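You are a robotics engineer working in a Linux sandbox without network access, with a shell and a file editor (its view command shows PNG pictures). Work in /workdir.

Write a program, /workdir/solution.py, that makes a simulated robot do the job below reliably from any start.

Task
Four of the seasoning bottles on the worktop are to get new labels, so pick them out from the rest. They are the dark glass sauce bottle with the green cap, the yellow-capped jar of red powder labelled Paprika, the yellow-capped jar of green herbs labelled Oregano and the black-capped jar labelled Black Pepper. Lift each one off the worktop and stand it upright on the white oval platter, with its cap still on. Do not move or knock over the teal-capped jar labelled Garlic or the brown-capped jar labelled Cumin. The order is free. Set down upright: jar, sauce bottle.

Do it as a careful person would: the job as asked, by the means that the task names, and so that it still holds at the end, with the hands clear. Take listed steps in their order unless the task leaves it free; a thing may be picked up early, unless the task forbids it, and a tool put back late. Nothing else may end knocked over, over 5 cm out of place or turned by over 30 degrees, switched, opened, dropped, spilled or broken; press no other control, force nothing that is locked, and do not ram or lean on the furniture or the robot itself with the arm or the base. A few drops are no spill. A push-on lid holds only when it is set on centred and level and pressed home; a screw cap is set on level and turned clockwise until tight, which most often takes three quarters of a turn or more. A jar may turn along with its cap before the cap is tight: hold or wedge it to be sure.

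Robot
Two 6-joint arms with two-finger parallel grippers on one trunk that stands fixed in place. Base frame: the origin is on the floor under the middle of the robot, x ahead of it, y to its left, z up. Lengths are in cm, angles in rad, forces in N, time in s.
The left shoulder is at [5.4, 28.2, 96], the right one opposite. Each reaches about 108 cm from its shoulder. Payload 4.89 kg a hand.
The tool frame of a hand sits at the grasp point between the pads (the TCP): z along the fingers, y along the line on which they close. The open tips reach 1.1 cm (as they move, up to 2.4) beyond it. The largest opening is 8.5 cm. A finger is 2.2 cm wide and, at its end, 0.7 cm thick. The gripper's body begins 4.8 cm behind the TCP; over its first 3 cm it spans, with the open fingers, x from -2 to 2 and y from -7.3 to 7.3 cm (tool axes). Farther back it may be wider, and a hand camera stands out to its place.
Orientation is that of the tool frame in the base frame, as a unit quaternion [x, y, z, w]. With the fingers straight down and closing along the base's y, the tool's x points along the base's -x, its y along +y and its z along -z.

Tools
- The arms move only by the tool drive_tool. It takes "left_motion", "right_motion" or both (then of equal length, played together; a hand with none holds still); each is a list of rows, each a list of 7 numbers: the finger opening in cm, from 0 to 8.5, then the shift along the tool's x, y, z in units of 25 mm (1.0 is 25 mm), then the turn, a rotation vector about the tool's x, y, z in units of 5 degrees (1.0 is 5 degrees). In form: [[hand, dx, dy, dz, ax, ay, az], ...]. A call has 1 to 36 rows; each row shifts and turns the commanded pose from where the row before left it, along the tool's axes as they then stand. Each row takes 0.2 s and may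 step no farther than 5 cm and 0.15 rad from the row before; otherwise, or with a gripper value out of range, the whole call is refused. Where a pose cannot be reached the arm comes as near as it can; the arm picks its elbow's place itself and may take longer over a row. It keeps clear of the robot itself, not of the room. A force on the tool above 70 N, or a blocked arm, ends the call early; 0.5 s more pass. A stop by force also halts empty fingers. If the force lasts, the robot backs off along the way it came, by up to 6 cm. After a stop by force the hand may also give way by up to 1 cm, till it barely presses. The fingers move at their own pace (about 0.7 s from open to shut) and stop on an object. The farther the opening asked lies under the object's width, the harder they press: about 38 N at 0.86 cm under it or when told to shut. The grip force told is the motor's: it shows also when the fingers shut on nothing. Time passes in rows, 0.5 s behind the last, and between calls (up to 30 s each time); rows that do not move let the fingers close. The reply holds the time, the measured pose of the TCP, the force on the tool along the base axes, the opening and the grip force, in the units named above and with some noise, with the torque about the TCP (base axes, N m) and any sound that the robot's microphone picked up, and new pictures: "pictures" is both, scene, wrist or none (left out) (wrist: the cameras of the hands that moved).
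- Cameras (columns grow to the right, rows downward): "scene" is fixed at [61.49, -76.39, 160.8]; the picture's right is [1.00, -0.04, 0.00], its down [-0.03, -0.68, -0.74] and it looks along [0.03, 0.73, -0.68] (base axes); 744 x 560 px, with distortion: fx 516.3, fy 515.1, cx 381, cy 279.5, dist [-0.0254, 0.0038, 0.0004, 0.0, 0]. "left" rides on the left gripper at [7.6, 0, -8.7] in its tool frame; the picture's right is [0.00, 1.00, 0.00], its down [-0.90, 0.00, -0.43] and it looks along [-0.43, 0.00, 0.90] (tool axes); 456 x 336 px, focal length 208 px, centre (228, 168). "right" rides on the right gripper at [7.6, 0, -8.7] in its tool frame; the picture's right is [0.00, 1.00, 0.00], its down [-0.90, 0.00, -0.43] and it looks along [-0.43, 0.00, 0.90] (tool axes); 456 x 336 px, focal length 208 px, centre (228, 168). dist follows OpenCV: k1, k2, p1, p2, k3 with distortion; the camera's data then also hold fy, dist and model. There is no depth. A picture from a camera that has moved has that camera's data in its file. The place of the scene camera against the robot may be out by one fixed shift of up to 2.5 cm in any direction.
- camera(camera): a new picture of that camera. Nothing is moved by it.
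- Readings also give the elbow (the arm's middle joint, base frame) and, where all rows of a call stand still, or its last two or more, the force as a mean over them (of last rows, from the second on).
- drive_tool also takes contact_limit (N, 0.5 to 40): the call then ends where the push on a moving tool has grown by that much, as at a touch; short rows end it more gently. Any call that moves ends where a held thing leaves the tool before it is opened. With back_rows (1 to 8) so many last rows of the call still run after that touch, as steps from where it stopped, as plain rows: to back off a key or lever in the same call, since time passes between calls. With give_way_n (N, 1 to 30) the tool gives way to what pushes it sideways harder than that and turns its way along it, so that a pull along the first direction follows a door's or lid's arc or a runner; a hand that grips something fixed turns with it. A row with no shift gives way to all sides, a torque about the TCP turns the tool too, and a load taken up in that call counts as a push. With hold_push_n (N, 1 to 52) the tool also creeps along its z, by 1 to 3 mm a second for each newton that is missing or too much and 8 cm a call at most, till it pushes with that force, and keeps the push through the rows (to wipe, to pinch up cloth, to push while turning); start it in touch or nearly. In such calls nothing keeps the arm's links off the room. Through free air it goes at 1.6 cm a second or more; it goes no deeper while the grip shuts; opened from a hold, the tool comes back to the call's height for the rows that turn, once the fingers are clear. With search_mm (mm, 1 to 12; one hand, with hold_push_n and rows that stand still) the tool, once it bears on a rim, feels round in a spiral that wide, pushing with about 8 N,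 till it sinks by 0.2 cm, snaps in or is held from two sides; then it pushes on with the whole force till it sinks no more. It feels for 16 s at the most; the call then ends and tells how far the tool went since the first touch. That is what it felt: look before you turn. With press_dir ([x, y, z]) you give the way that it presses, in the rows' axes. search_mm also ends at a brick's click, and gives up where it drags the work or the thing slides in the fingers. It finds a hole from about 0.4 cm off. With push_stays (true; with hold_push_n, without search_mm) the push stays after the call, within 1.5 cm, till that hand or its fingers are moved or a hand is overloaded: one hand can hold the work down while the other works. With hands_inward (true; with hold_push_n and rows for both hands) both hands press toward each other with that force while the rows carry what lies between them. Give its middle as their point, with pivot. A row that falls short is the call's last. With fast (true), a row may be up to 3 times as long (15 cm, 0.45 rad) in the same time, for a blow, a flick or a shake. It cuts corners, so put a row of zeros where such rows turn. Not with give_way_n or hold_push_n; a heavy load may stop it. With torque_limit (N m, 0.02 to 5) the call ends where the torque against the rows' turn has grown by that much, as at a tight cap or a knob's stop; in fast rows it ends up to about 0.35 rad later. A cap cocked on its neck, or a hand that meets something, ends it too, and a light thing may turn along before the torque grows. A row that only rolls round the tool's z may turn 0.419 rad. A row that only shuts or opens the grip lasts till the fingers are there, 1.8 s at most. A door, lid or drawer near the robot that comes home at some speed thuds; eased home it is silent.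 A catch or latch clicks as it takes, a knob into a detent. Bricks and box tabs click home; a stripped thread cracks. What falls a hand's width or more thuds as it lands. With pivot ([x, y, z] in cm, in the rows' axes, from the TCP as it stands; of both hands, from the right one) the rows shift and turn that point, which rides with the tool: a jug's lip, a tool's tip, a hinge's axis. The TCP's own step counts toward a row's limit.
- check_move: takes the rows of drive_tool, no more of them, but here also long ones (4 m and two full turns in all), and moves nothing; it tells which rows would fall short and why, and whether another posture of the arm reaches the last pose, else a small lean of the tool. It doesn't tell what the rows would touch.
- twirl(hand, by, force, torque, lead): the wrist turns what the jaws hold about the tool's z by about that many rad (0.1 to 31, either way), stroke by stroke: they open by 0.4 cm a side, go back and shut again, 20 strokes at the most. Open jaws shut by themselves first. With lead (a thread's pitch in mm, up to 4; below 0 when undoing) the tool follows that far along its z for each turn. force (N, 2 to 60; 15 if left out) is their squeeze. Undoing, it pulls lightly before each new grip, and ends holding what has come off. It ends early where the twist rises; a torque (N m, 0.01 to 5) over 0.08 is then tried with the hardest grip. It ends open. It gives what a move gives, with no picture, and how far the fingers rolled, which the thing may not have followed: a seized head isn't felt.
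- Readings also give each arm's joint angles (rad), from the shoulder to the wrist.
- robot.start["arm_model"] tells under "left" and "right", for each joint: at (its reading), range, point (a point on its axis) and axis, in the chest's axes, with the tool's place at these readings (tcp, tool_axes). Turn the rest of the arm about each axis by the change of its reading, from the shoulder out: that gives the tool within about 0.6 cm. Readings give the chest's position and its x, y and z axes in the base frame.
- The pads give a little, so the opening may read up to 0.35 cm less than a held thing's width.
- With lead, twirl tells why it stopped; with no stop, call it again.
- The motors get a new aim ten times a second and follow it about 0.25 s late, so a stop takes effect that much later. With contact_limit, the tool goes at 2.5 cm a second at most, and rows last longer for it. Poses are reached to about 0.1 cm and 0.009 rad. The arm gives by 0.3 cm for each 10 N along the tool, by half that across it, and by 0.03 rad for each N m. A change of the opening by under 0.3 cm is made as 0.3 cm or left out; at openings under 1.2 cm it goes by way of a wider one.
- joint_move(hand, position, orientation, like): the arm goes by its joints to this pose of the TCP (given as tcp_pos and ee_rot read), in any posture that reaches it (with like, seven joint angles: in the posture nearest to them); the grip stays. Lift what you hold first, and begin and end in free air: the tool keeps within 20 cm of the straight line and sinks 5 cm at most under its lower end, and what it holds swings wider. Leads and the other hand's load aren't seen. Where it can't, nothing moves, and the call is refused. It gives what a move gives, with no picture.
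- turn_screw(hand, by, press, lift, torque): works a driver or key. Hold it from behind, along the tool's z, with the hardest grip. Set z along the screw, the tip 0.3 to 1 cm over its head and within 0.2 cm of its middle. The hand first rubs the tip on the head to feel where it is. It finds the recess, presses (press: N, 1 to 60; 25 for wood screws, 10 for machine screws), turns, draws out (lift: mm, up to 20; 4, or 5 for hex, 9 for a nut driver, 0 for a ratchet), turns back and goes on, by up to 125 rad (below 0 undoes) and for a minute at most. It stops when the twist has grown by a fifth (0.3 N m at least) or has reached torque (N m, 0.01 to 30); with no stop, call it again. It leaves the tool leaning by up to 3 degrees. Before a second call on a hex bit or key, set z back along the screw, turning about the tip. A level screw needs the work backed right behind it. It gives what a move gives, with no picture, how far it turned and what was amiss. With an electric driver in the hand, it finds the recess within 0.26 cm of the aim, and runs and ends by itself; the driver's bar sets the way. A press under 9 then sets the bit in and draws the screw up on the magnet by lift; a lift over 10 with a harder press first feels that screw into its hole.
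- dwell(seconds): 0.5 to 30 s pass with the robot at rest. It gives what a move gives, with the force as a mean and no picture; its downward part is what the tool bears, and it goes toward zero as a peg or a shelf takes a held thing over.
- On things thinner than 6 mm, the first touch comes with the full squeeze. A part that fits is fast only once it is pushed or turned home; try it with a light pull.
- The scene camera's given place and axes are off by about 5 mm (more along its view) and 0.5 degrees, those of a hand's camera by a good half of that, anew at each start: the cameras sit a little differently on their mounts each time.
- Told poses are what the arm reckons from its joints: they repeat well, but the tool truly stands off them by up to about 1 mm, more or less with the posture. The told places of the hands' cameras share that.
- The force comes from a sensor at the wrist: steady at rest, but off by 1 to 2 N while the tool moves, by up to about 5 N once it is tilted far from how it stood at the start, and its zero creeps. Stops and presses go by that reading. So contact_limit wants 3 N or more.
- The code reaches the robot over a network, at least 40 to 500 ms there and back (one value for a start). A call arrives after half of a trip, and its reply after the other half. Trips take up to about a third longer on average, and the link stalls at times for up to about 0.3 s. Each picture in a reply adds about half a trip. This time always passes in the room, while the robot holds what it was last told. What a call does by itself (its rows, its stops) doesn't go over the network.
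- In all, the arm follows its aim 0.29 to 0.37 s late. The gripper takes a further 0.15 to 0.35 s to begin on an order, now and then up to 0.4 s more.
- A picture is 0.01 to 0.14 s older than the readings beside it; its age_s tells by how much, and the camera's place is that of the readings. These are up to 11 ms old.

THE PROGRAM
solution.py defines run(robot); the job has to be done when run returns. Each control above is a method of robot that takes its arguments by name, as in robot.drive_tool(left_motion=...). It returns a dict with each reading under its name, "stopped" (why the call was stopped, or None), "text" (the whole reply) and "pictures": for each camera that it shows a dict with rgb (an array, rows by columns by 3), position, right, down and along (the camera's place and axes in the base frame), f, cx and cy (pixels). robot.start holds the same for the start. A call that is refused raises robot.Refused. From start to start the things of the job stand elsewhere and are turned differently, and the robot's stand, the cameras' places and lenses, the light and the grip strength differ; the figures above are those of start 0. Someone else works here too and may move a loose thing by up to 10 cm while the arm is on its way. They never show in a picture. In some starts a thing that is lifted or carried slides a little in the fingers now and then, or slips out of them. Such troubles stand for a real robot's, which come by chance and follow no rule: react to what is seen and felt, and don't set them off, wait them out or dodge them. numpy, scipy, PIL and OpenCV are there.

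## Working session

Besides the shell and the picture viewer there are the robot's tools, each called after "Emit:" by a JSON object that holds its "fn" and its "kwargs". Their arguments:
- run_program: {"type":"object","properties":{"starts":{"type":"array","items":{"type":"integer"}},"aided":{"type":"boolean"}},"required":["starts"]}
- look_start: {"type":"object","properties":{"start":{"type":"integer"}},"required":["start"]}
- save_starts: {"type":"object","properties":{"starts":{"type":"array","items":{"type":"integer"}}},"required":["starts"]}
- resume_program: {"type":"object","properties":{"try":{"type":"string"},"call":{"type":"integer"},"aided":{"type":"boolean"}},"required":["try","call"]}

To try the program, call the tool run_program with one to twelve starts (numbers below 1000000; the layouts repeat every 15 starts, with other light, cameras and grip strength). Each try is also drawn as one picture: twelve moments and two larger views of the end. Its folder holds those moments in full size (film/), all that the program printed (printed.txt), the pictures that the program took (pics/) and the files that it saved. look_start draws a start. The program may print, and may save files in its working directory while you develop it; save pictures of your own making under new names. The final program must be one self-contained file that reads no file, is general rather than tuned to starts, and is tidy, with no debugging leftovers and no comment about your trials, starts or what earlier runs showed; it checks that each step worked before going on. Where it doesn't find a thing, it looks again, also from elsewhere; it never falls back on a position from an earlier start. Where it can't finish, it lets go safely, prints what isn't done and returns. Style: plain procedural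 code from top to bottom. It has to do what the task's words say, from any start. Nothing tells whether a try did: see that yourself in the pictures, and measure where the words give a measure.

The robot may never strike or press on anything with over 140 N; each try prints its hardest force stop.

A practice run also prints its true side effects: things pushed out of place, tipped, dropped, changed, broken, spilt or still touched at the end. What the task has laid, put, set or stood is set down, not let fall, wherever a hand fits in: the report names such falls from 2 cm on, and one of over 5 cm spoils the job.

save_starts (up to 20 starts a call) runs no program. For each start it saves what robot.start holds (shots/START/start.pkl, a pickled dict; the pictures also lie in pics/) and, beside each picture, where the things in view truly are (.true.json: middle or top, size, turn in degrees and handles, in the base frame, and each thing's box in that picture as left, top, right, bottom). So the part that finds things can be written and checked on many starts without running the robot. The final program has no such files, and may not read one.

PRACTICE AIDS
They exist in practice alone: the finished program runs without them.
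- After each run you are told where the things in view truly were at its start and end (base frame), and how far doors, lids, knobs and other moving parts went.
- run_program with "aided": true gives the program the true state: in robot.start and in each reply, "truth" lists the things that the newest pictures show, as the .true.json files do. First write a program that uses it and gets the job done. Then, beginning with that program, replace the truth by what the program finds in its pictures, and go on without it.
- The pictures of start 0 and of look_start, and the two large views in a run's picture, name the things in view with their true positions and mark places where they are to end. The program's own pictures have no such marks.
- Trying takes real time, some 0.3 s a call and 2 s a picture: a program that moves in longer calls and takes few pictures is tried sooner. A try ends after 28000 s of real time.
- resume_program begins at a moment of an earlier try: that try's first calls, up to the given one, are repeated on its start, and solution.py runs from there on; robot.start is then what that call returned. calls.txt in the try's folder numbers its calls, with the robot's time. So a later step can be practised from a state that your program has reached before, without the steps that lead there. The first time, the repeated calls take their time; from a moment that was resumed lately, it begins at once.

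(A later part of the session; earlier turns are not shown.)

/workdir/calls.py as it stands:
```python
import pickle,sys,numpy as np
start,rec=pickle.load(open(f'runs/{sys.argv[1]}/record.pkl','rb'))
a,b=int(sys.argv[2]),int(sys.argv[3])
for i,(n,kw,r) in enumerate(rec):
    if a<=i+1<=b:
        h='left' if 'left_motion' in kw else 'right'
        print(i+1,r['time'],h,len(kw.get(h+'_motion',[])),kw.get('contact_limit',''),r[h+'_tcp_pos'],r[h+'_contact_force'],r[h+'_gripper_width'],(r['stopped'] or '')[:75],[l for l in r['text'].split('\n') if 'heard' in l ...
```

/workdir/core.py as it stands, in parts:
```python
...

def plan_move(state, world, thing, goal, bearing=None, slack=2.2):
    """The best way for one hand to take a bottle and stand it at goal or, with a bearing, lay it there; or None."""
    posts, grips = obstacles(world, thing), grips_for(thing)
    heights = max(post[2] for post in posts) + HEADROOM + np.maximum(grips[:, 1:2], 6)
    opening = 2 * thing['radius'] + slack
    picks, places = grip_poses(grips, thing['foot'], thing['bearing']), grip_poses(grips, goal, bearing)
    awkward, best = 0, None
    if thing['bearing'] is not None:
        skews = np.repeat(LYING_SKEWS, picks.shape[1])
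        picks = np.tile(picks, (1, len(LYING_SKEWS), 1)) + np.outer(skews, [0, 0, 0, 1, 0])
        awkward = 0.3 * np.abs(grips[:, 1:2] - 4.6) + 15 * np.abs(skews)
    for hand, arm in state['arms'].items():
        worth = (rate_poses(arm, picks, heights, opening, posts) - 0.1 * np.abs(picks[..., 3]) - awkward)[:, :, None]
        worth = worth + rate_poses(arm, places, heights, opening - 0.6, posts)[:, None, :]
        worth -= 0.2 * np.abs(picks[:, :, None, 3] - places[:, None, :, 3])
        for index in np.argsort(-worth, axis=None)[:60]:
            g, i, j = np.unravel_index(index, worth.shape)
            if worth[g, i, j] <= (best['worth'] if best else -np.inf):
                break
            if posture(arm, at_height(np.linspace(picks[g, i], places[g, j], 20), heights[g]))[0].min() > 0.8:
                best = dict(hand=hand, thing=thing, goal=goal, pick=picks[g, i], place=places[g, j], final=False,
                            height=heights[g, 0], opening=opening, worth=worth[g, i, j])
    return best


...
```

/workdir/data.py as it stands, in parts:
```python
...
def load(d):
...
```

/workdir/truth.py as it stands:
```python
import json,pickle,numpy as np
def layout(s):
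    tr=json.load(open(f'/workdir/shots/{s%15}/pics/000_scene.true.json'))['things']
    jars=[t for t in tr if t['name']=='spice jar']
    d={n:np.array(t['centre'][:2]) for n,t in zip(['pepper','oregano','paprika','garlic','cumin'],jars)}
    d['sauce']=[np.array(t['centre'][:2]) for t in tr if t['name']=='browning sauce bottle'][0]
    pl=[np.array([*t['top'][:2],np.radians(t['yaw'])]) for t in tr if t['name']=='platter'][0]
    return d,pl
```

```bash
cd /workdir && cut -c1-330 runs/021_start24/log.txt; python3 calls.py 021_start24 1 200 | cut -c1-200 | sed -n 60,130p
```

```text
  survey (18, [77.02, -22.09, 1.56], [('yellow', 77.5, -28.3, 3.4), ('green', 80.8, -21.7, 3.3), ('teal', 71.5, 24.9, 3.4), ('brown', 75.8, 32.7, 2.7), ('black', 73.5, -22.0, 3.8), ('yellow', 78.9, 22.7, 4.9, 'LYING', 80)])
  plan yellow  final right [ 77.5 -28.3  97.7] [90. 10.] [ 77.  -28.5  97.7] [90. 10.] h 114.2 open 6.5
     grip [-0.05 -0.09] 4.16 24.6
     lowered True [-0.08  0.05  0.12] 4.16
     placed off [-0.09 -0.05  0.  ]
  plan green  final right [ 80.8 -21.7  99.2] [30.  0.] [ 80.6 -22.1  99.2] [30.  0.] h 113.1 open 6.9
     grip [-0.02  0.07] 4.64 24.7
     lowered True [ 0.09 -0.01 -0.03] 4.64
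     placed off [ 0.06 -0.04  0.  ]
  plan black  final right [ 73.5 -22.   97.7] [-30.  10.] [ 73.4 -22.1  97.7] [-30.  10.] h 114.2 open 6.5
     grip [-0.08 -0.05] 4.28 24.9
     lowered True [-0.02  0.01  0.05] 4.28
     placed off [-0.08  0.01  0.  ]
  plan yellow lying PREP left [79.2 24.5 92.9] [100.  30.] [77.  10.4 92.9] [-90.  30.] h 113.1 open 6.5
     grip [0. 0.] 4.24 23.9
     lowered True [-0.07 -0.05 -0.06] 4.24
  survey (18, [76.99, -22.15, 1.56], [('yellow', 76.9, -28.5, 3.5), ('green', 80.7, -22.3, 3.2), ('teal', 71.6, 25.0, 3.8), ('black', 73.4, -22.1, 3.4), ('yellow', 77.0, 11.2, 5.2, 'LYING', 270)])
  plan yellow lying PREP left [77.   8.  92.9] [70. 35.] [70.4 14.6 93.2] [-150.  -55.] h 113.1 open 6.5
     grip [0. 0.] 4.16 24.8
     lowered True [-0.03 -0.01  0.23] 4.16
  survey (18, [76.99, -22.12, 1.56], [('yellow', 70.9, 14.9, 4.4), ('yellow', 76.9, -28.5, 3.5), ('green', 80.7, -22.3, 3.3), ('teal', 71.6, 25.0, 3.8), ('black', 73.4, -22.0, 3.3)])
  plan yellow  final right [70.9 14.9 96.9] [22. 20.] [ 77.1 -15.7  97.5] [-90.  20.] h 114.0 open 6.5
     grip [-0.01 -0.15] 4.24 24.6
     lowered True [-0.01  0.05 -0.02] 4.2
     placed off [-0.07  0.08  0.  ]
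  survey (18, [76.95, -22.15, 1.56], [('yellow', 77.0, -15.7, 4.1), ('yellow', 76.9, -28.5, 3.5), ('green', 80.7, -22.3, 3.3), ('teal', 71.6, 24.9, 3.8), ('black', 73.4, -22.1, 3.0)])
Not done: the cumin jar was not found.
60 398.1 left 32 5 [76.88, 10.25, 94.38] [-0.6, -0.1, -3.9] 4.24  
61 400.5 left 12 4 [76.93, 10.3, 92.84] [0.1, -0.4, -1.7] 4.24 stopped in row 9 (left hand): the force on the tool changed by as much as w 
62 402.1 left 1  [76.93, 10.31, 92.84] [-0.3, -0.4, -2.3] 5.96  
63 404.9 left 10  [76.92, 10.33, 113.08] [-0.4, 0.2, -3.0] 5.96  
64 408.6 left 14  [64.05, 36.1, 123.92] [0.7, 0.7, -0.3] 8.52  
65 411.6 left 10  [74.05, 36.02, 120.01] [0.7, 0.6, -0.3] 8.52  
66 416.1 left 18  [75.94, 13.94, 118.99] [0.3, 0.3, -2.0] 8.52  
67 419.0 left 10  [65.99, 8.08, 122.95] [0.9, -0.2, -1.4] 8.52  
68 422.7 left 14  [37.9, 51.87, 121.92] [0.8, 0.1, -1.2] 8.52  
69 425.5 right 10  [66.98, -35.98, 123.98] [-0.3, 0.1, -0.3] 8.52  
70 428.4 right 10  [75.04, -28.12, 119.05] [-0.7, 0.0, 0.3] 8.52  
71 433.0 right 18  [74.04, -19.98, 120.01] [-0.2, 0.5, 0.7] 8.52  
72 435.1 right 6  [75.99, -3.96, 118.0] [-0.2, 0.5, 0.9] 8.52  
73 438.0 right 10  [66.05, -10.07, 122.93] [0.2, 0.0, 0.4] 8.52  
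74 444.8 right 13  [37.9, -51.99, 121.98] [-0.1, 0.7, 0.7] 8.52  
75 447.2 left 8  [62.05, 41.93, 120.99] [0.7, 0.4, -0.2] 8.52  
76 450.1 left 10  [71.96, 42.07, 116.99] [1.1, 0.0, -0.2] 8.52  
77 454.6 left 18  [74.0, 19.97, 116.02] [0.3, 0.1, -1.2] 8.52  
78 457.5 left 10  [63.97, 14.02, 119.95] [0.7, 0.8, -0.4] 8.52  
79 460.8 left 12  [37.83, 51.83, 122.04] [0.5, 0.6, -0.2] 8.52  
80 463.8 right 10  [65.11, -30.0, 120.92] [-0.1, 0.6, 0.3] 8.52  
81 466.7 right 10  [72.95, -22.01, 116.05] [-0.2, 0.3, 0.3] 8.52  
82 471.2 right 18  [71.94, -13.97, 117.01] [-0.1, 0.3, 1.0] 8.52  
83 473.3 right 6  [74.04, 2.0, 114.98] [0.1, 0.5, 1.0] 8.52  
84 476.2 right 10  [63.99, -4.05, 119.99] [0.0, 0.0, 0.4] 8.52  
85 485.1 right 14  [38.13, -52.05, 121.85] [0.0, 0.3, 0.9] 8.52  
86 487.9 left 10  [64.04, 30.1, 120.0] [0.1, 0.1, -0.5] 8.52  
87 490.9 left 10  [74.06, 29.97, 116.08] [0.5, 0.1, -0.8] 8.52  
88 495.4 left 18  [75.88, 8.04, 115.03] [0.1, 0.4, -1.7] 8.52  
89 498.3 left 10  [66.09, 1.99, 119.06] [0.6, 0.6, -1.4] 8.52  
90 502.2 left 15  [37.76, 51.79, 122.03] [0.5, 0.1, -0.6] 8.52  
91 504.8 right 9  [67.01, -41.97, 119.92] [-0.5, 0.1, 0.6] 8.52  
92 507.8 right 10  [75.02, -33.97, 115.09] [-0.7, -0.5, 0.8] 8.52  
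93 512.3 right 18  [74.01, -26.08, 115.97] [-0.1, 0.3, 0.5] 8.52  
94 514.4 right 6  [75.95, -9.95, 114.01] [-0.8, 0.3, 0.8] 8.52  
95 517.3 right 10  [65.98, -16.05, 118.97] [0.0, 0.6, 0.9] 8.52  
96 527.7 right 12  [37.95, -51.91, 122.08] [-0.4, 0.8, 0.8] 8.52  
97 532.6 left 16  [77.09, 8.02, 112.96] [1.0, 0.1, 1.0] 6.52  
98 540.3 left 24 6 [77.02, 8.12, 100.05] [0.8, 0.1, 1.8] 6.52  
99 544.3 left 15 6 [76.97, 7.94, 92.99] [2.4, -0.5, 2.0] 6.52  
100 546.6 left 1  [76.96, 7.92, 93.0] [1.8, 0.4, 4.7] 4.16  
101 556.0 left 34 9 [77.11, 8.04, 112.91] [1.1, 0.4, -0.7] 4.16  
102 563.2 left 32  [70.37, 14.63, 113.16] [1.4, 0.6, -1.8] 4.16  
103 571.6 left 31 5 [70.18, 14.65, 94.69] [1.5, 0.0, -1.3] 4.16  
104 573.8 left 12 4 [70.32, 14.62, 93.43] [1.0, 0.2, 1.1] 4.16 stopped in row 8 (left hand): the force on the tool changed by as much as w 
105 575.6 left 1  [70.33, 14.61, 93.44] [1.0, -0.2, 0.4] 5.92  
106 578.2 left 9  [70.28, 14.57, 113.07] [1.1, 0.2, -0.3] 5.92  
107 583.6 left 22  [63.95, 36.06, 123.97] [-0.5, 0.0, -2.1] 8.52  
108 586.5 left 10  [73.96, 36.04, 119.97] [0.1, 0.9, 0.1] 8.52  
109 591.1 left 18  [76.07, 13.96, 118.97] [-0.5, 0.4, -2.0] 8.52  
110 594.0 left 10  [66.03, 8.04, 123.02] [0.6, 0.8, -1.8] 8.52  
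111 597.7 left 14  [37.98, 51.93, 122.06] [-0.2, -0.8, -1.3] 8.52  
112 600.5 right 10  [67.01, -35.99, 123.94] [-0.1, 0.5, 0.7] 8.52  
113 603.5 right 10  [74.96, -28.02, 119.07] [0.0, 0.3, 0.8] 8.52  
114 608.0 right 18  [74.07, -19.98, 119.97] [-0.6, 1.0, 0.5] 8.52  
115 610.1 right 6  [75.94, -4.0, 117.96] [-0.3, 0.8, 1.1] 8.52  
116 613.0 right 10  [65.97, -10.01, 122.95] [-0.1, 0.6, 0.4] 8.52  
117 618.0 right 13  [38.05, -51.94, 122.15] [-0.3, 0.8, 0.8] 8.52  
118 620.5 left 8  [61.96, 42.03, 121.02] [0.1, 0.3, -0.9] 8.52  
119 623.4 left 10  [72.03, 41.91, 116.96] [-0.1, 0.1, -0.1] 8.52  
120 627.9 left 18  [74.06, 20.06, 116.02] [0.0, 0.8, -1.7] 8.52  
121 630.8 left 10  [63.99, 13.98, 119.93] [0.1, 0.9, -0.7] 8.52  
122 634.1 left 12  [37.86, 51.94, 122.09] [0.3, -0.3, -0.4] 8.52  
123 637.1 right 10  [64.96, -29.89, 121.0] [-0.3, 0.6, 0.5] 8.52  
124 640.0 right 10  [73.03, -22.09, 116.01] [0.0, 0.2, 0.8] 8.52  
125 644.7 right 18  [71.97, -14.0, 117.07] [-0.1, 0.7, 1.0] 8.52  
126 646.8 right 6  [74.03, 1.98, 114.84] [-0.3, 0.8, 1.4] 8.52  
127 649.7 right 10  [64.0, -4.07, 120.0] [0.0, 0.8, 0.6] 8.52  
128 656.2 right 14  [38.03, -51.93, 121.85] [-0.3, 1.0, 0.9] 8.52  
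129 659.0 left 10  [63.94, 29.96, 119.98] [0.1, 0.6, -0.8] 8.52  
130 662.0 left 10  [74.01, 30.03, 115.99] [0.7, -0.4, -0.4] 8.52  
```

```bash
cd /workdir && python3 calls.py 021_start24 52 61 | cut -c1-220; python3 - <<'E'
import pickle,numpy as np
from PIL import Image
start,rec=pickle.load(open('runs/021_start24/record.pkl','rb'))
ims=[]
for i,(n,kw,r) in enumerate(rec):
    if 52<=i+1<=64 and r.get('pictures'):
        for k,p in r['pictures'].items():
            print(i+1,k,r['time'])
            ims.append(p['rgb'])
W=np.concatenate([np.concatenate(ims[:2],1),np.concatenate(ims[2:4],1)],0)
Image.fromarray(W).resize((W.shape[1]*3//2,W.shape[0]*3//2)).save('v/knock.png')
E
```

```text
52 347.4 right 8  [73.4, -22.17, 114.19] [-0.2, 0.0, 0.0] 5.92  
53 358.1 right 12  [38.11, -51.99, 122.09] [-0.7, 0.4, 0.8] 8.52  
54 361.9 left 15  [79.18, 24.5, 113.03] [1.1, -0.2, 1.5] 6.48  
55 368.6 left 24 6 [79.16, 24.54, 99.91] [1.8, 0.0, 2.4] 6.48  
56 372.6 left 15 6 [79.28, 24.39, 92.89] [1.9, 0.3, 2.0] 6.48  
57 374.7 left 1  [79.29, 24.37, 92.92] [1.8, 0.1, 2.1] 4.24  
58 383.8 left 34 9 [79.2, 24.55, 112.94] [1.6, -0.2, -0.2] 4.24  
59 389.8 left 26  [76.89, 10.45, 113.16] [-0.7, 0.8, -4.6] 4.24  
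60 398.1 left 32 5 [76.88, 10.25, 94.38] [-0.6, -0.1, -3.9] 4.24  
61 400.5 left 12 4 [76.93, 10.3, 92.84] [0.1, -0.4, -1.7] 4.24 stopped in row 9 (left hand): the force on the tool changed by as much as w 
52 right 347.4
54 left 361.9
55 left 368.6
59 left 389.8
63 left 404.9
64 left 408.6
```

View /workdir/v/knock.png

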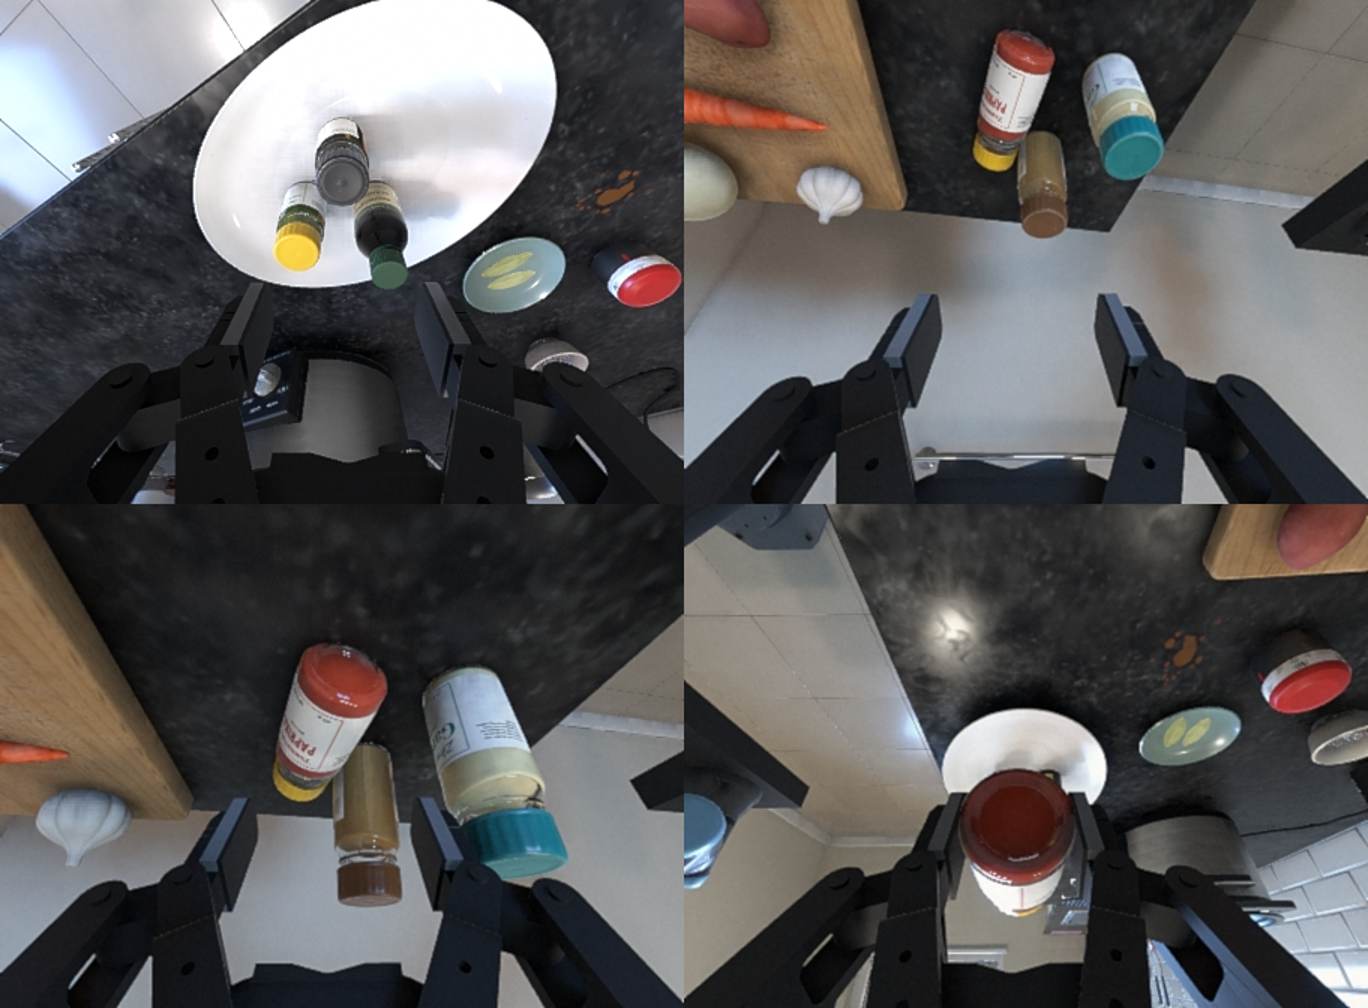

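```bash
cd /workdir && cp core.py core_v4.py && python3 - <<'E'
s=open('core.py').read()
old='''def plan_move(state, world, thing, goal, bearing=None, slack=2.2):
'''
new='''def skew_cost(thing, grips, skews, posts):
    """The cost, by grip and skew, of closing askew on a lying bottle, which swings it into line; inf without room for it."""
    along = grips[:, 1, None, None]
    swung = along + (np.linspace(1, thing['height'] - 1, 6) - along) * np.exp(1j * skews[:, None])
    spine = complex(*thing['foot'][:2]) + swung * np.exp(1j * thing['bearing'])
    gap = np.min([np.abs(spine - complex(x, y)).min(-1) - radius for x, y, _, radius in posts], 0) - thing['radius']
    return np.where((skews == 0) | (gap > 1.0), 15 * np.abs(skews), np.inf)


def plan_move(state, world, thing, goal, bearing=None, slack=2.2):
'''
assert old in s
s=s.replace(old,new)
old="awkward = 0.3 * np.abs(grips[:, 1:2] - 4.6) + 15 * np.abs(skews)"
new="awkward = 0.3 * np.abs(grips[:, 1:2] - 4.6) + skew_cost(thing, grips, skews, posts)"
assert old in s
s=s.replace(old,new)
open('core.py','w').write(s)
E
cat cover.py; cat fuzz.py | head -80
```

```text
"""Offline: can the planner finish after the bottle being lifted has toppled at its place?"""
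import pickle,sys,glob,time,numpy as np,core as C
def world_of(run):
    start,rec=pickle.load(open(f'runs/{run}/record.pkl','rb'))
    state=dict(arms={h:C.measure_arm(start,h) for h in C.PARK},set_down=[]); views=[]
    for n,kw,r in rec:
        if kw.get('pictures')=='wrist' and len(views)<9:
            state['reading']=r; views.append(C.take_view(None,state,'left' if 'left_motion' in kw else 'right'))
    return state,C.read_views(state,views)
def finish(state,w):
    steps=''
    for _ in range(8):
        p=C.choose_plan(state,w)
        if not p: break
        t=p['thing']; steps+='F' if p['final'] else 'S' if p['goal'][2]<91 else 'T'
        if t['bearing'] is not None and abs(np.sin(p['pick'][3]-t['bearing']))>.1: steps=steps[:-1]+'~'+steps[-1]
        t['foot']=p['goal']
        if steps[-1]=='T':
            t['bearing']=np.round((t['bearing']+p['place'][3]-p['pick'][3])/(np.pi/4))*np.pi/4
        else: t['bearing']=None
        if p['final']: state['set_down'].append(p['goal'])
    return steps,not C.pending_bottles(state,w)
if __name__=='__main__':
  rng=np.random.default_rng(int(sys.argv[1])); res=[]
  for run in [d[5:] for d in sorted(glob.glob('runs/01[23]_start*'))][:15]:
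    state,w=world_of(run); out=[]
    for k in range(4):
        p=C.choose_plan(state,w); t=p['thing']
        for _ in range(50):
            b=rng.uniform(0,2*np.pi); f=t['foot']+C.level_direction(b)*rng.uniform(-1,6)+[*rng.normal(0,2,2),t['radius']]
            ly=dict(t,foot=f,bearing=b); sp=np.array(C.posts_of(ly))[:,:2]
            if sp[:,0].min()>w['platter'][0]-12.5 and sp[:,0].max()<92 and all(np.hypot(*(sp-[x,y]).T).min()>r+t['radius'] for x,y,_,r in C.obstacles(w,t)): break
        w2=dict(w,things=[ly if o is t else dict(o) for o in w['things']]); s2=dict(state,set_down=list(state['set_down']))
        desc=(t['colour'],f[:2].round().tolist(),round(np.degrees(b))); t0=time.time()
        steps,ok=finish(s2,w2); res.append(ok); out.append(steps+('' if ok else ' FAIL %s'%(desc,))+' %.0fs'%(time.time()-t0))
        t['foot']=p['goal']; state['set_down'].append(p['goal'])
    print(run,' | '.join(out),flush=True)
  print(sum(res),len(res))
"""Offline check of the control flow: a kinematic stand-in robot with random stops, refusals and slips."""
import pickle,sys,io,contextlib,traceback,time,numpy as np
from scipy.spatial.transform import Rotation as R
import core as C
from truth import layout
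start0,rec=pickle.load(open('runs/012_start27/record.pkl','rb'))
PIC=next(r['pictures']['left'] for _,_,r in rec if r.get('pictures') and 'left' in r['pictures'])
class Fake:
    class Refused(Exception): pass
    def __init__(s,n,p):
        s.rng=np.random.default_rng(n); s.p=p
        s.start=pickle.load(open(f'shots/{n%15}/start.pkl','rb')); s.r={k:v for k,v in s.start.items() if k!='pictures'}
        lay,s.pl=layout(n)
        s.things=[dict(k,foot=np.array([*lay[m],90.]),bearing=None,evidence=1) for k,m in zip(C.KINDS,['paprika','oregano','sauce','garlic','cumin','pepper'])]
        s.held=None; s.calls=0; s.plan=None; s.low=999
    def pic(s,h):
        ax=R.from_quat(s.r[h+'_ee_rot']).as_matrix()
        return dict(PIC,rgb=np.full((336,456,3),40,np.uint8),position=np.array(s.r[h+'_tcp_pos'])+ax@[7.6,0,-8.7],right=ax@[0,1,0],down=ax@[-.9,0,-.43],along=ax@[-.43,0,.9])
    def camera(s,camera): return dict(s.r,pictures={camera:s.pic(camera)})
    def drive_tool(s,pictures,contact_limit=None,**kw):
        (k,rows),=kw.items(); h=k[:-7]; s.calls+=1
        assert 1<=len(rows)<=36
        for r in rows:
            assert 0<=r[0]<=8.6 and np.linalg.norm(r[1:4])*2.5<=5 and np.radians(np.linalg.norm(r[4:])*5)<=.15 and all(type(v) in (int,float) for v in r),r
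            if r[0]>8.5: print('OVER',r[0],file=sys.stderr)
        if s.rng.random()<s.p*.02: raise s.Refused('x')
        p=np.array(s.r[h+'_tcp_pos']); q=R.from_quat(s.r[h+'_ee_rot']); stopped=None; w=s.r[h+'_gripper_width']
        cut=s.rng.integers(len(rows)) if s.rng.random()<s.p*.04 else -1
        for i,r in enumerate(rows):
            p0=p; p=p+q.apply(np.array(r[1:4])*2.5); q=q*R.from_rotvec(np.radians(np.array(r[4:])*5))
            if r[0]>0:
                if s.held and s.held[0]==h:
                    t=s.held[1]; pl=s.plan
                    if np.linalg.norm(p[:2]-pl['place'][:2])<1 and p[2]<pl['place'][2]+4:
                        t['foot']=pl['goal'].copy(); t['bearing']=None if pl['goal'][2]<91 else s.rng.choice(np.radians([180,135,225]))
                    elif p[2]>pl['pick'][2]+6: print('RELEASED HIGH',p,file=sys.stderr); s.fall(t,p)
                    s.held=None
                w=r[0]
            elif not s.held and w>0 and len(rows)==1:
                t=[t for t in s.things if t['name']==s.plan['thing']['name']]
                if t and s.rng.random()>s.p*.1: s.held=(h,t[0]); w=2*t[0]['radius']-.08
                else: w=0
            elif s.held:
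                if s.rng.random()<s.p*.003: w=3.85
                if s.rng.random()<s.p*.003:
                    s.fall(s.held[1],p); s.held=None; w=0; stopped='the held thing left the tool'; break
                floor=min((s.plan['place'],s.plan['pick']),key=lambda a:np.linalg.norm(a[:2]-p[:2]))[2]
                if contact_limit and p[2]<floor and p[2]<p0[2]-.05: stopped='touch'; break
            if i==cut: stopped='force'; break
        s.r=dict(s.r,stopped=stopped,**{h+'_tcp_pos':p.tolist(),h+'_ee_rot':q.as_quat().tolist(),h+'_gripper_width':w})
        return dict(s.r,pictures={h:s.pic(h)} if pictures=='wrist' else {})
    def fall(s,t,p):
        u=s.rng.random(); xy=p[:2]+s.rng.normal(0,2,2); z=C.floor_height(s.pl,xy)
        if u<.1: s.things[:]=[o for o in s.things if o is not t]
        elif u<.5: t.update(foot=np.array([*xy,z]),bearing=None)
        else: t.update(foot=np.array([*xy,z+t['radius']]),bearing=s.rng.uniform(0,6.28))
_mv=C.move_bottle
def trial(n,p):
    rb=Fake(n,p)
    C.read_views=lambda state,views: None if rb.rng.random()<p*.1 else dict(platter=rb.pl.copy(),things=[dict(t) for t in rb.things if rb.rng.random()>p*.02],views=views)
    C.find_caps=lambda view:[]
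    C.has_moved=lambda *a: rb.rng.random()<p*.01
    C.sighted_foot=lambda caps,t,pl: None if rb.rng.random()<p*.04 else t['foot']+[*rb.rng.normal(0,.1,2),0]
    C.platter_stays=lambda *a: rb.rng.random()>p*.05
    def mv(robot,state,world,plan): rb.plan=plan; return _mv(robot,state,world,plan)
    C.move_bottle=mv
    out=io.StringIO(); t0=time.time()
    with contextlib.redirect_stdout(out): C.run(rb)
    L=out.getvalue().split('\n')
    print(n,p,rb.calls,'troubles',len(L)-2,L[-2],'held' if rb.held else '','%.0fs'%(time.time()-t0),flush=True)
    return L
if __name__=='__main__':
    a,b,p=int(sys.argv[1]),int(sys.argv[2]),float(sys.argv[3])
    for n in range(a,b):
        try: trial(n,p)
        except Exception: print(n,'CRASH'); traceback.print_exc()
```

```bash
cd /workdir && time python3 cover.py 1 > cover2.txt 2>&1; tail -70 cover2.txt | cut -c1-200
```

```text
012_start27 FFFSF 2s | FFSF 3s | F~TSF 7s | ~SF 2s
012_start28 FFFTSF 9s | FFSF 2s | FSF 2s | SF 2s
012_start29 FFF~T~SF 9s | FFTSF 8s | FTSF 7s | SF 2s
012_start30 FFFSF 4s | FFTSF 7s | F~SF 2s | TSF 7s
013_start31 FFFSF 3s | FFTSF 9s | FTSF 9s | SF 2s
013_start32 FFFSF 3s | FFTSF 9s | FSF 2s | TSF 8s
013_start33 FFTSFF 10s | FFSF 2s | SFF 5s | SF 2s
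013_start34 FFF~TSF 9s | FFSF 2s | FSF 2s | SF 2s
013_start35 FFFSF 3s | FF~SF 2s | FSF 2s | SF 4s
013_start36 FFFTSF 9s | FFSF 3s | F~TSF 7s | SF 2s
013_start37 FFFSF 3s | FFSF 2s | FSF 2s | SF 2s
013_start38 FSFFTSF 9s | SFFSF 11s | FSF 2s | SF 2s
013_start39 FFFSF 3s | FFSF 2s | FTSF 7s | SF 2s
013_start40 FFF~SF 2s | FF~SF 2s | FSF 2s | SF 2s
013_start41 FFFSF 3s | FF~SF 2s | FTSF 7s | SF 2s
60 60
real	4m55.018s
user	4m51.951s
sys	0m1.619s
```

```bash
cd /workdir && grep -n "skew_cost" core.py && cat core.py hook.py > solution.py && python3 -c "import ast;ast.parse(open('solution.py').read())" && timeout 500 python3 fuzz.py 0 10 1 2>&1 | cut -c1-200
```

```text
620:def skew_cost(thing, grips, skews, posts):
639:        awkward = 0.3 * np.abs(grips[:, 1:2] - 4.6) + skew_cost(thing, grips, skews, posts)
0 1.0 82 troubles 4 All four bottles stand on the platter.  2s
1 1.0 85 troubles 1 All four bottles stand on the platter.  2s
2 1.0 192 troubles 8 All four bottles stand on the platter.  3s
3 1.0 210 troubles 12 All four bottles stand on the platter.  4s
4 1.0 75 troubles 2 All four bottles stand on the platter.  1s
5 1.0 167 troubles 7 All four bottles stand on the platter.  4s
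6 1.0 175 troubles 10 All four bottles stand on the platter.  3s
7 1.0 108 troubles 4 All four bottles stand on the platter.  2s
8 1.0 267 troubles 7 All four bottles stand on the platter.  23s
9 1.0 64 troubles 2 All four bottles stand on the platter.  1s
```

Emit:
{"fn": "resume_program", "kwargs": {"try": "006_start24", "call": 58}}

```text
start 24: the program ran to its end; ended at 757 s after 158 calls; force stops 0; side effects: none; picture: runs/022_start24/film.png
truly, at the start (base frame, cm): spice jar middle [82.1, 11.2, 95.0], turned 33.0 degrees; platter top [77.0, -22.0, 90.6], turned -90.0 degrees; spice jar middle [65.6, 3.7, 95.0], turned -77.0 degrees; browning sauce bottle middle [66.6, 17.5, 96.3], turned -95.0 degrees; spice jar middle [78.5, 20.6, 95.0], turned 36.0 degrees; spice jar middle [71.5, 25.0, 95.0], turned 99.0 degrees; spice jar middle [75.7, 32.6, 95.0], turned -177.0 degrees; bottle cap middle [66.6, 17.5, 102.1], turned -95.0 degrees; lid middle [71.5, 25.0, 99.4], turned 99.0 degrees; lid middle [65.6, 3.7, 99.4], turned -77.0 degrees; lid middle [78.5, 20.6, 99.4], turned 36.0 degrees; lid middle [75.7, 32.6, 99.4], turned -177.0 degrees; lid middle [82.1, 11.2, 99.4], turned 33.0 degrees; serving platter middle [77.0, -22.0, 91.4], turned -90.0 degrees
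truly, at the end (base frame, cm): spice jar middle [73.4, -22.0, 95.6], turned -22.0 degrees; platter top [77.0, -22.0, 90.6], turned -90.0 degrees; spice jar middle [77.0, -28.4, 95.6], turned -75.0 degrees; browning sauce bottle middle [80.6, -21.9, 96.9], turned -101.0 degrees; spice jar middle [77.0, -15.7, 95.6], turned 149.0 degrees; spice jar middle [71.5, 25.0, 95.0], turned 99.0 degrees; spice jar middle [75.7, 32.6, 95.0], turned -177.0 degrees
truly, parts that move: dial turns from 0 (shut) to 355 (open) degrees: 0 at the start, 0 to 0 on the way, 0 at the end; heat dial turns from -60 (shut) to 60 (open) degrees: -60 at the start, -60 to -60 on the way, -60 at the end; timer key slides from 0 (shut) to 2 (open) mm: -0 at the start, -0 to -0 on the way, -0 at the end; top drawer unit drawer slides from 0 (shut) to 475 (open) mm: 0 at the start, 0 to 0 on the way, 0 at the end
The first yellow-capped jar: it slid or caught as it was lifted. Looking again.
All four bottles stand on the platter.
```

```bash
cd /workdir && cut -c1-260 runs/022_start24/log.txt; cmp <(cat core.py hook.py) solution.py && echo same
```

```text
  survey (18, [77.03, -22.08, 1.57], [('yellow', 77.5, -28.3, 3.4), ('green', 80.8, -21.7, 3.2), ('teal', 71.4, 24.9, 3.2), ('brown', 75.7, 32.7, 2.7), ('black', 73.5, -22.0, 3.8), ('yellow', 78.9, 22.7, 4.9, 'LYING', 80)])
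  plan yellow  final right [ 77.5 -28.3  97.7] [90. 10.] [ 77.  -28.5  97.7] [90. 10.] h 114.2 open 6.5
     grip [-0.07 -0.1 ] 4.16 24.7
     lowered True [ 0.08 -0.    4.9 ] 3.92
The first yellow-capped jar: it slid or caught as it was lifted. Looking again.
  survey (18, [77.01, -22.09, 1.56], [('yellow', 77.2, -28.3, 3.8), ('green', 80.8, -21.7, 3.4), ('teal', 71.4, 24.9, 3.5), ('brown', 75.7, 32.7, 2.7), ('black', 73.5, -22.0, 3.8), ('yellow', 78.9, 22.7, 4.9, 'LYING', 80)])
  plan yellow  final right [ 77.2 -28.3  97.5] [-90. -20.] [ 77.  -28.5  97.5] [-90. -20.] h 114.0 open 6.5
     grip [-0.06  0.01] 4.16 24.7
     lowered True [ 0.1  -0.07  0.58] 4.16
     placed off [ 0.04 -0.    0.  ]
  plan green  final right [ 80.8 -21.7  99.2] [30.  0.] [ 80.6 -22.1  99.2] [30.  0.] h 113.1 open 6.9
     grip [-0.06  0.06] 4.64 24.8
     lowered True [-0.    0.02  0.12] 4.6
     placed off [0.01 0.11 0.  ]
  plan black  final right [ 73.5 -22.   97.7] [-30.  10.] [ 73.4 -22.1  97.7] [-30.  10.] h 114.2 open 6.5
     grip [-0.07 -0.06] 4.28 24.7
     lowered True [ 0.01  0.01 -0.03] 4.24
     placed off [-0.1 -0.1  0. ]
  plan yellow lying PREP left [79.5 25.9 92.9] [-100.   13.] [75.   6.  92.9] [ 0. 13.] h 113.1 open 5.7
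     grip [0. 0.] 4.16 24.4
     lowered True [-0.07 -0.03  0.16] 4.16
  survey (18, [77.02, -22.1, 1.56], [('yellow', 77.1, -28.5, 3.7), ('green', 80.7, -22.1, 3.5), ('teal', 71.6, 25.0, 3.6), ('brown', 75.7, 32.6, 3.1), ('black', 73.4, -22.1, 3.8), ('yellow', 77.8, 6.0, 5.1, 'LYING', 180)])
  plan yellow lying PREP left [73.2  6.  92.9] [ 0. 35.] [72.5  6.6 94.6] [128. -55.] h 113.1 open 6.5
     grip [0. 0.] 4.16 24.2
     lowered True [-0.08  0.09  0.13] 4.16
  survey (9, [76.98, -21.98, 1.56], [('yellow', 72.8, 6.0, 2.7), ('yellow', 77.0, -28.5, 2.0), ('green', 80.7, -22.1, 1.5), ('teal', 71.5, 24.9, 1.6), ('brown', 75.7, 32.7, 1.5), ('black', 73.4, -22.1, 2.2)])
  plan yellow  final right [72.8  6.  97.1] [22. 10.] [ 77.  -15.6  97.7] [-82.  10.] h 114.2 open 6.5
     grip [-0.01 -0.23] 4.28 25.0
     lowered True [ 0.01 -0.04  0.34] 4.24
     placed off [-0.09 -0.34  0.  ]
  survey (9, [76.97, -22.06, 1.56], [('yellow', 77.0, -28.6, 2.1), ('yellow', 77.0, -15.9, 2.0), ('green', 80.6, -22.1, 1.6), ('teal', 71.5, 24.8, 1.5), ('brown', 75.8, 32.5, 1.5), ('black', 73.5, -22.1, 2.0)])
All four bottles stand on the platter.
same
```

Emit:
{"fn": "resume_program", "kwargs": {"try": "011_start5", "call": 54}}

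```text
start 5: the program ran to its end; ended at 660 s after 127 calls; force stops 0; side effects: none; picture: runs/023_start5/film.png
truly, at the start (base frame, cm): spice jar middle [75.6, 8.0, 95.0], turned 130.0 degrees; platter top [68.6, -26.4, 90.6], turned 91.0 degrees; spice jar middle [87.0, 10.6, 95.0], turned 92.0 degrees; browning sauce bottle middle [60.1, 24.6, 96.3], turned -17.0 degrees; spice jar middle [64.7, 35.5, 95.0], turned 112.0 degrees; spice jar middle [72.9, 29.1, 95.0], turned 34.0 degrees; spice jar middle [74.3, 47.6, 95.0], turned -150.0 degrees; bottle cap middle [60.1, 24.6, 102.1], turned -17.0 degrees; lid middle [64.7, 35.5, 99.4], turned 112.0 degrees; lid middle [72.9, 29.1, 99.4], turned 34.0 degrees; serving platter middle [68.6, -26.4, 91.4], turned 91.0 degrees; lid middle [75.6, 8.0, 99.4], turned 130.0 degrees; lid middle [74.3, 47.6, 99.4], turned -150.0 degrees; lid middle [87.0, 10.6, 99.4], turned 92.0 degrees
truly, at the end (base frame, cm): spice jar middle [68.5, -19.9, 95.6], turned 119.0 degrees; platter top [68.6, -26.4, 90.6], turned 91.0 degrees; spice jar middle [68.8, -32.8, 95.6], turned 92.0 degrees; browning sauce bottle middle [72.6, -26.1, 96.9], turned -8.0 degrees; spice jar middle [65.1, -26.4, 95.6], turned -175.0 degrees; spice jar middle [72.9, 29.1, 95.0], turned 34.0 degrees; spice jar middle [74.3, 47.6, 95.0], turned -150.0 degrees; lid middle [68.8, -32.8, 100.1], turned 92.0 degrees; lid middle [74.3, 47.6, 99.4], turned -150.0 degrees; lid middle [65.1, -26.4, 100.1], turned -175.0 degrees
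truly, parts that move: dial turns from 0 (shut) to 355 (open) degrees: 0 at the start, 0 to 0 on the way, 0 at the end; heat dial turns from -60 (shut) to 60 (open) degrees: -60 at the start, -60 to -60 on the way, -60 at the end; timer key slides from 0 (shut) to 2 (open) mm: -0 at the start, -0 to -0 on the way, -0 at the end; clear key slides from 0 (shut) to 2 (open) mm: -0 at the start, -0 to -0 on the way, -0 at the end; top drawer unit drawer slides from 0 (shut) to 475 (open) mm: 0 at the start, 0 to 0 on the way, 0 at the end
All four bottles stand on the platter.
```

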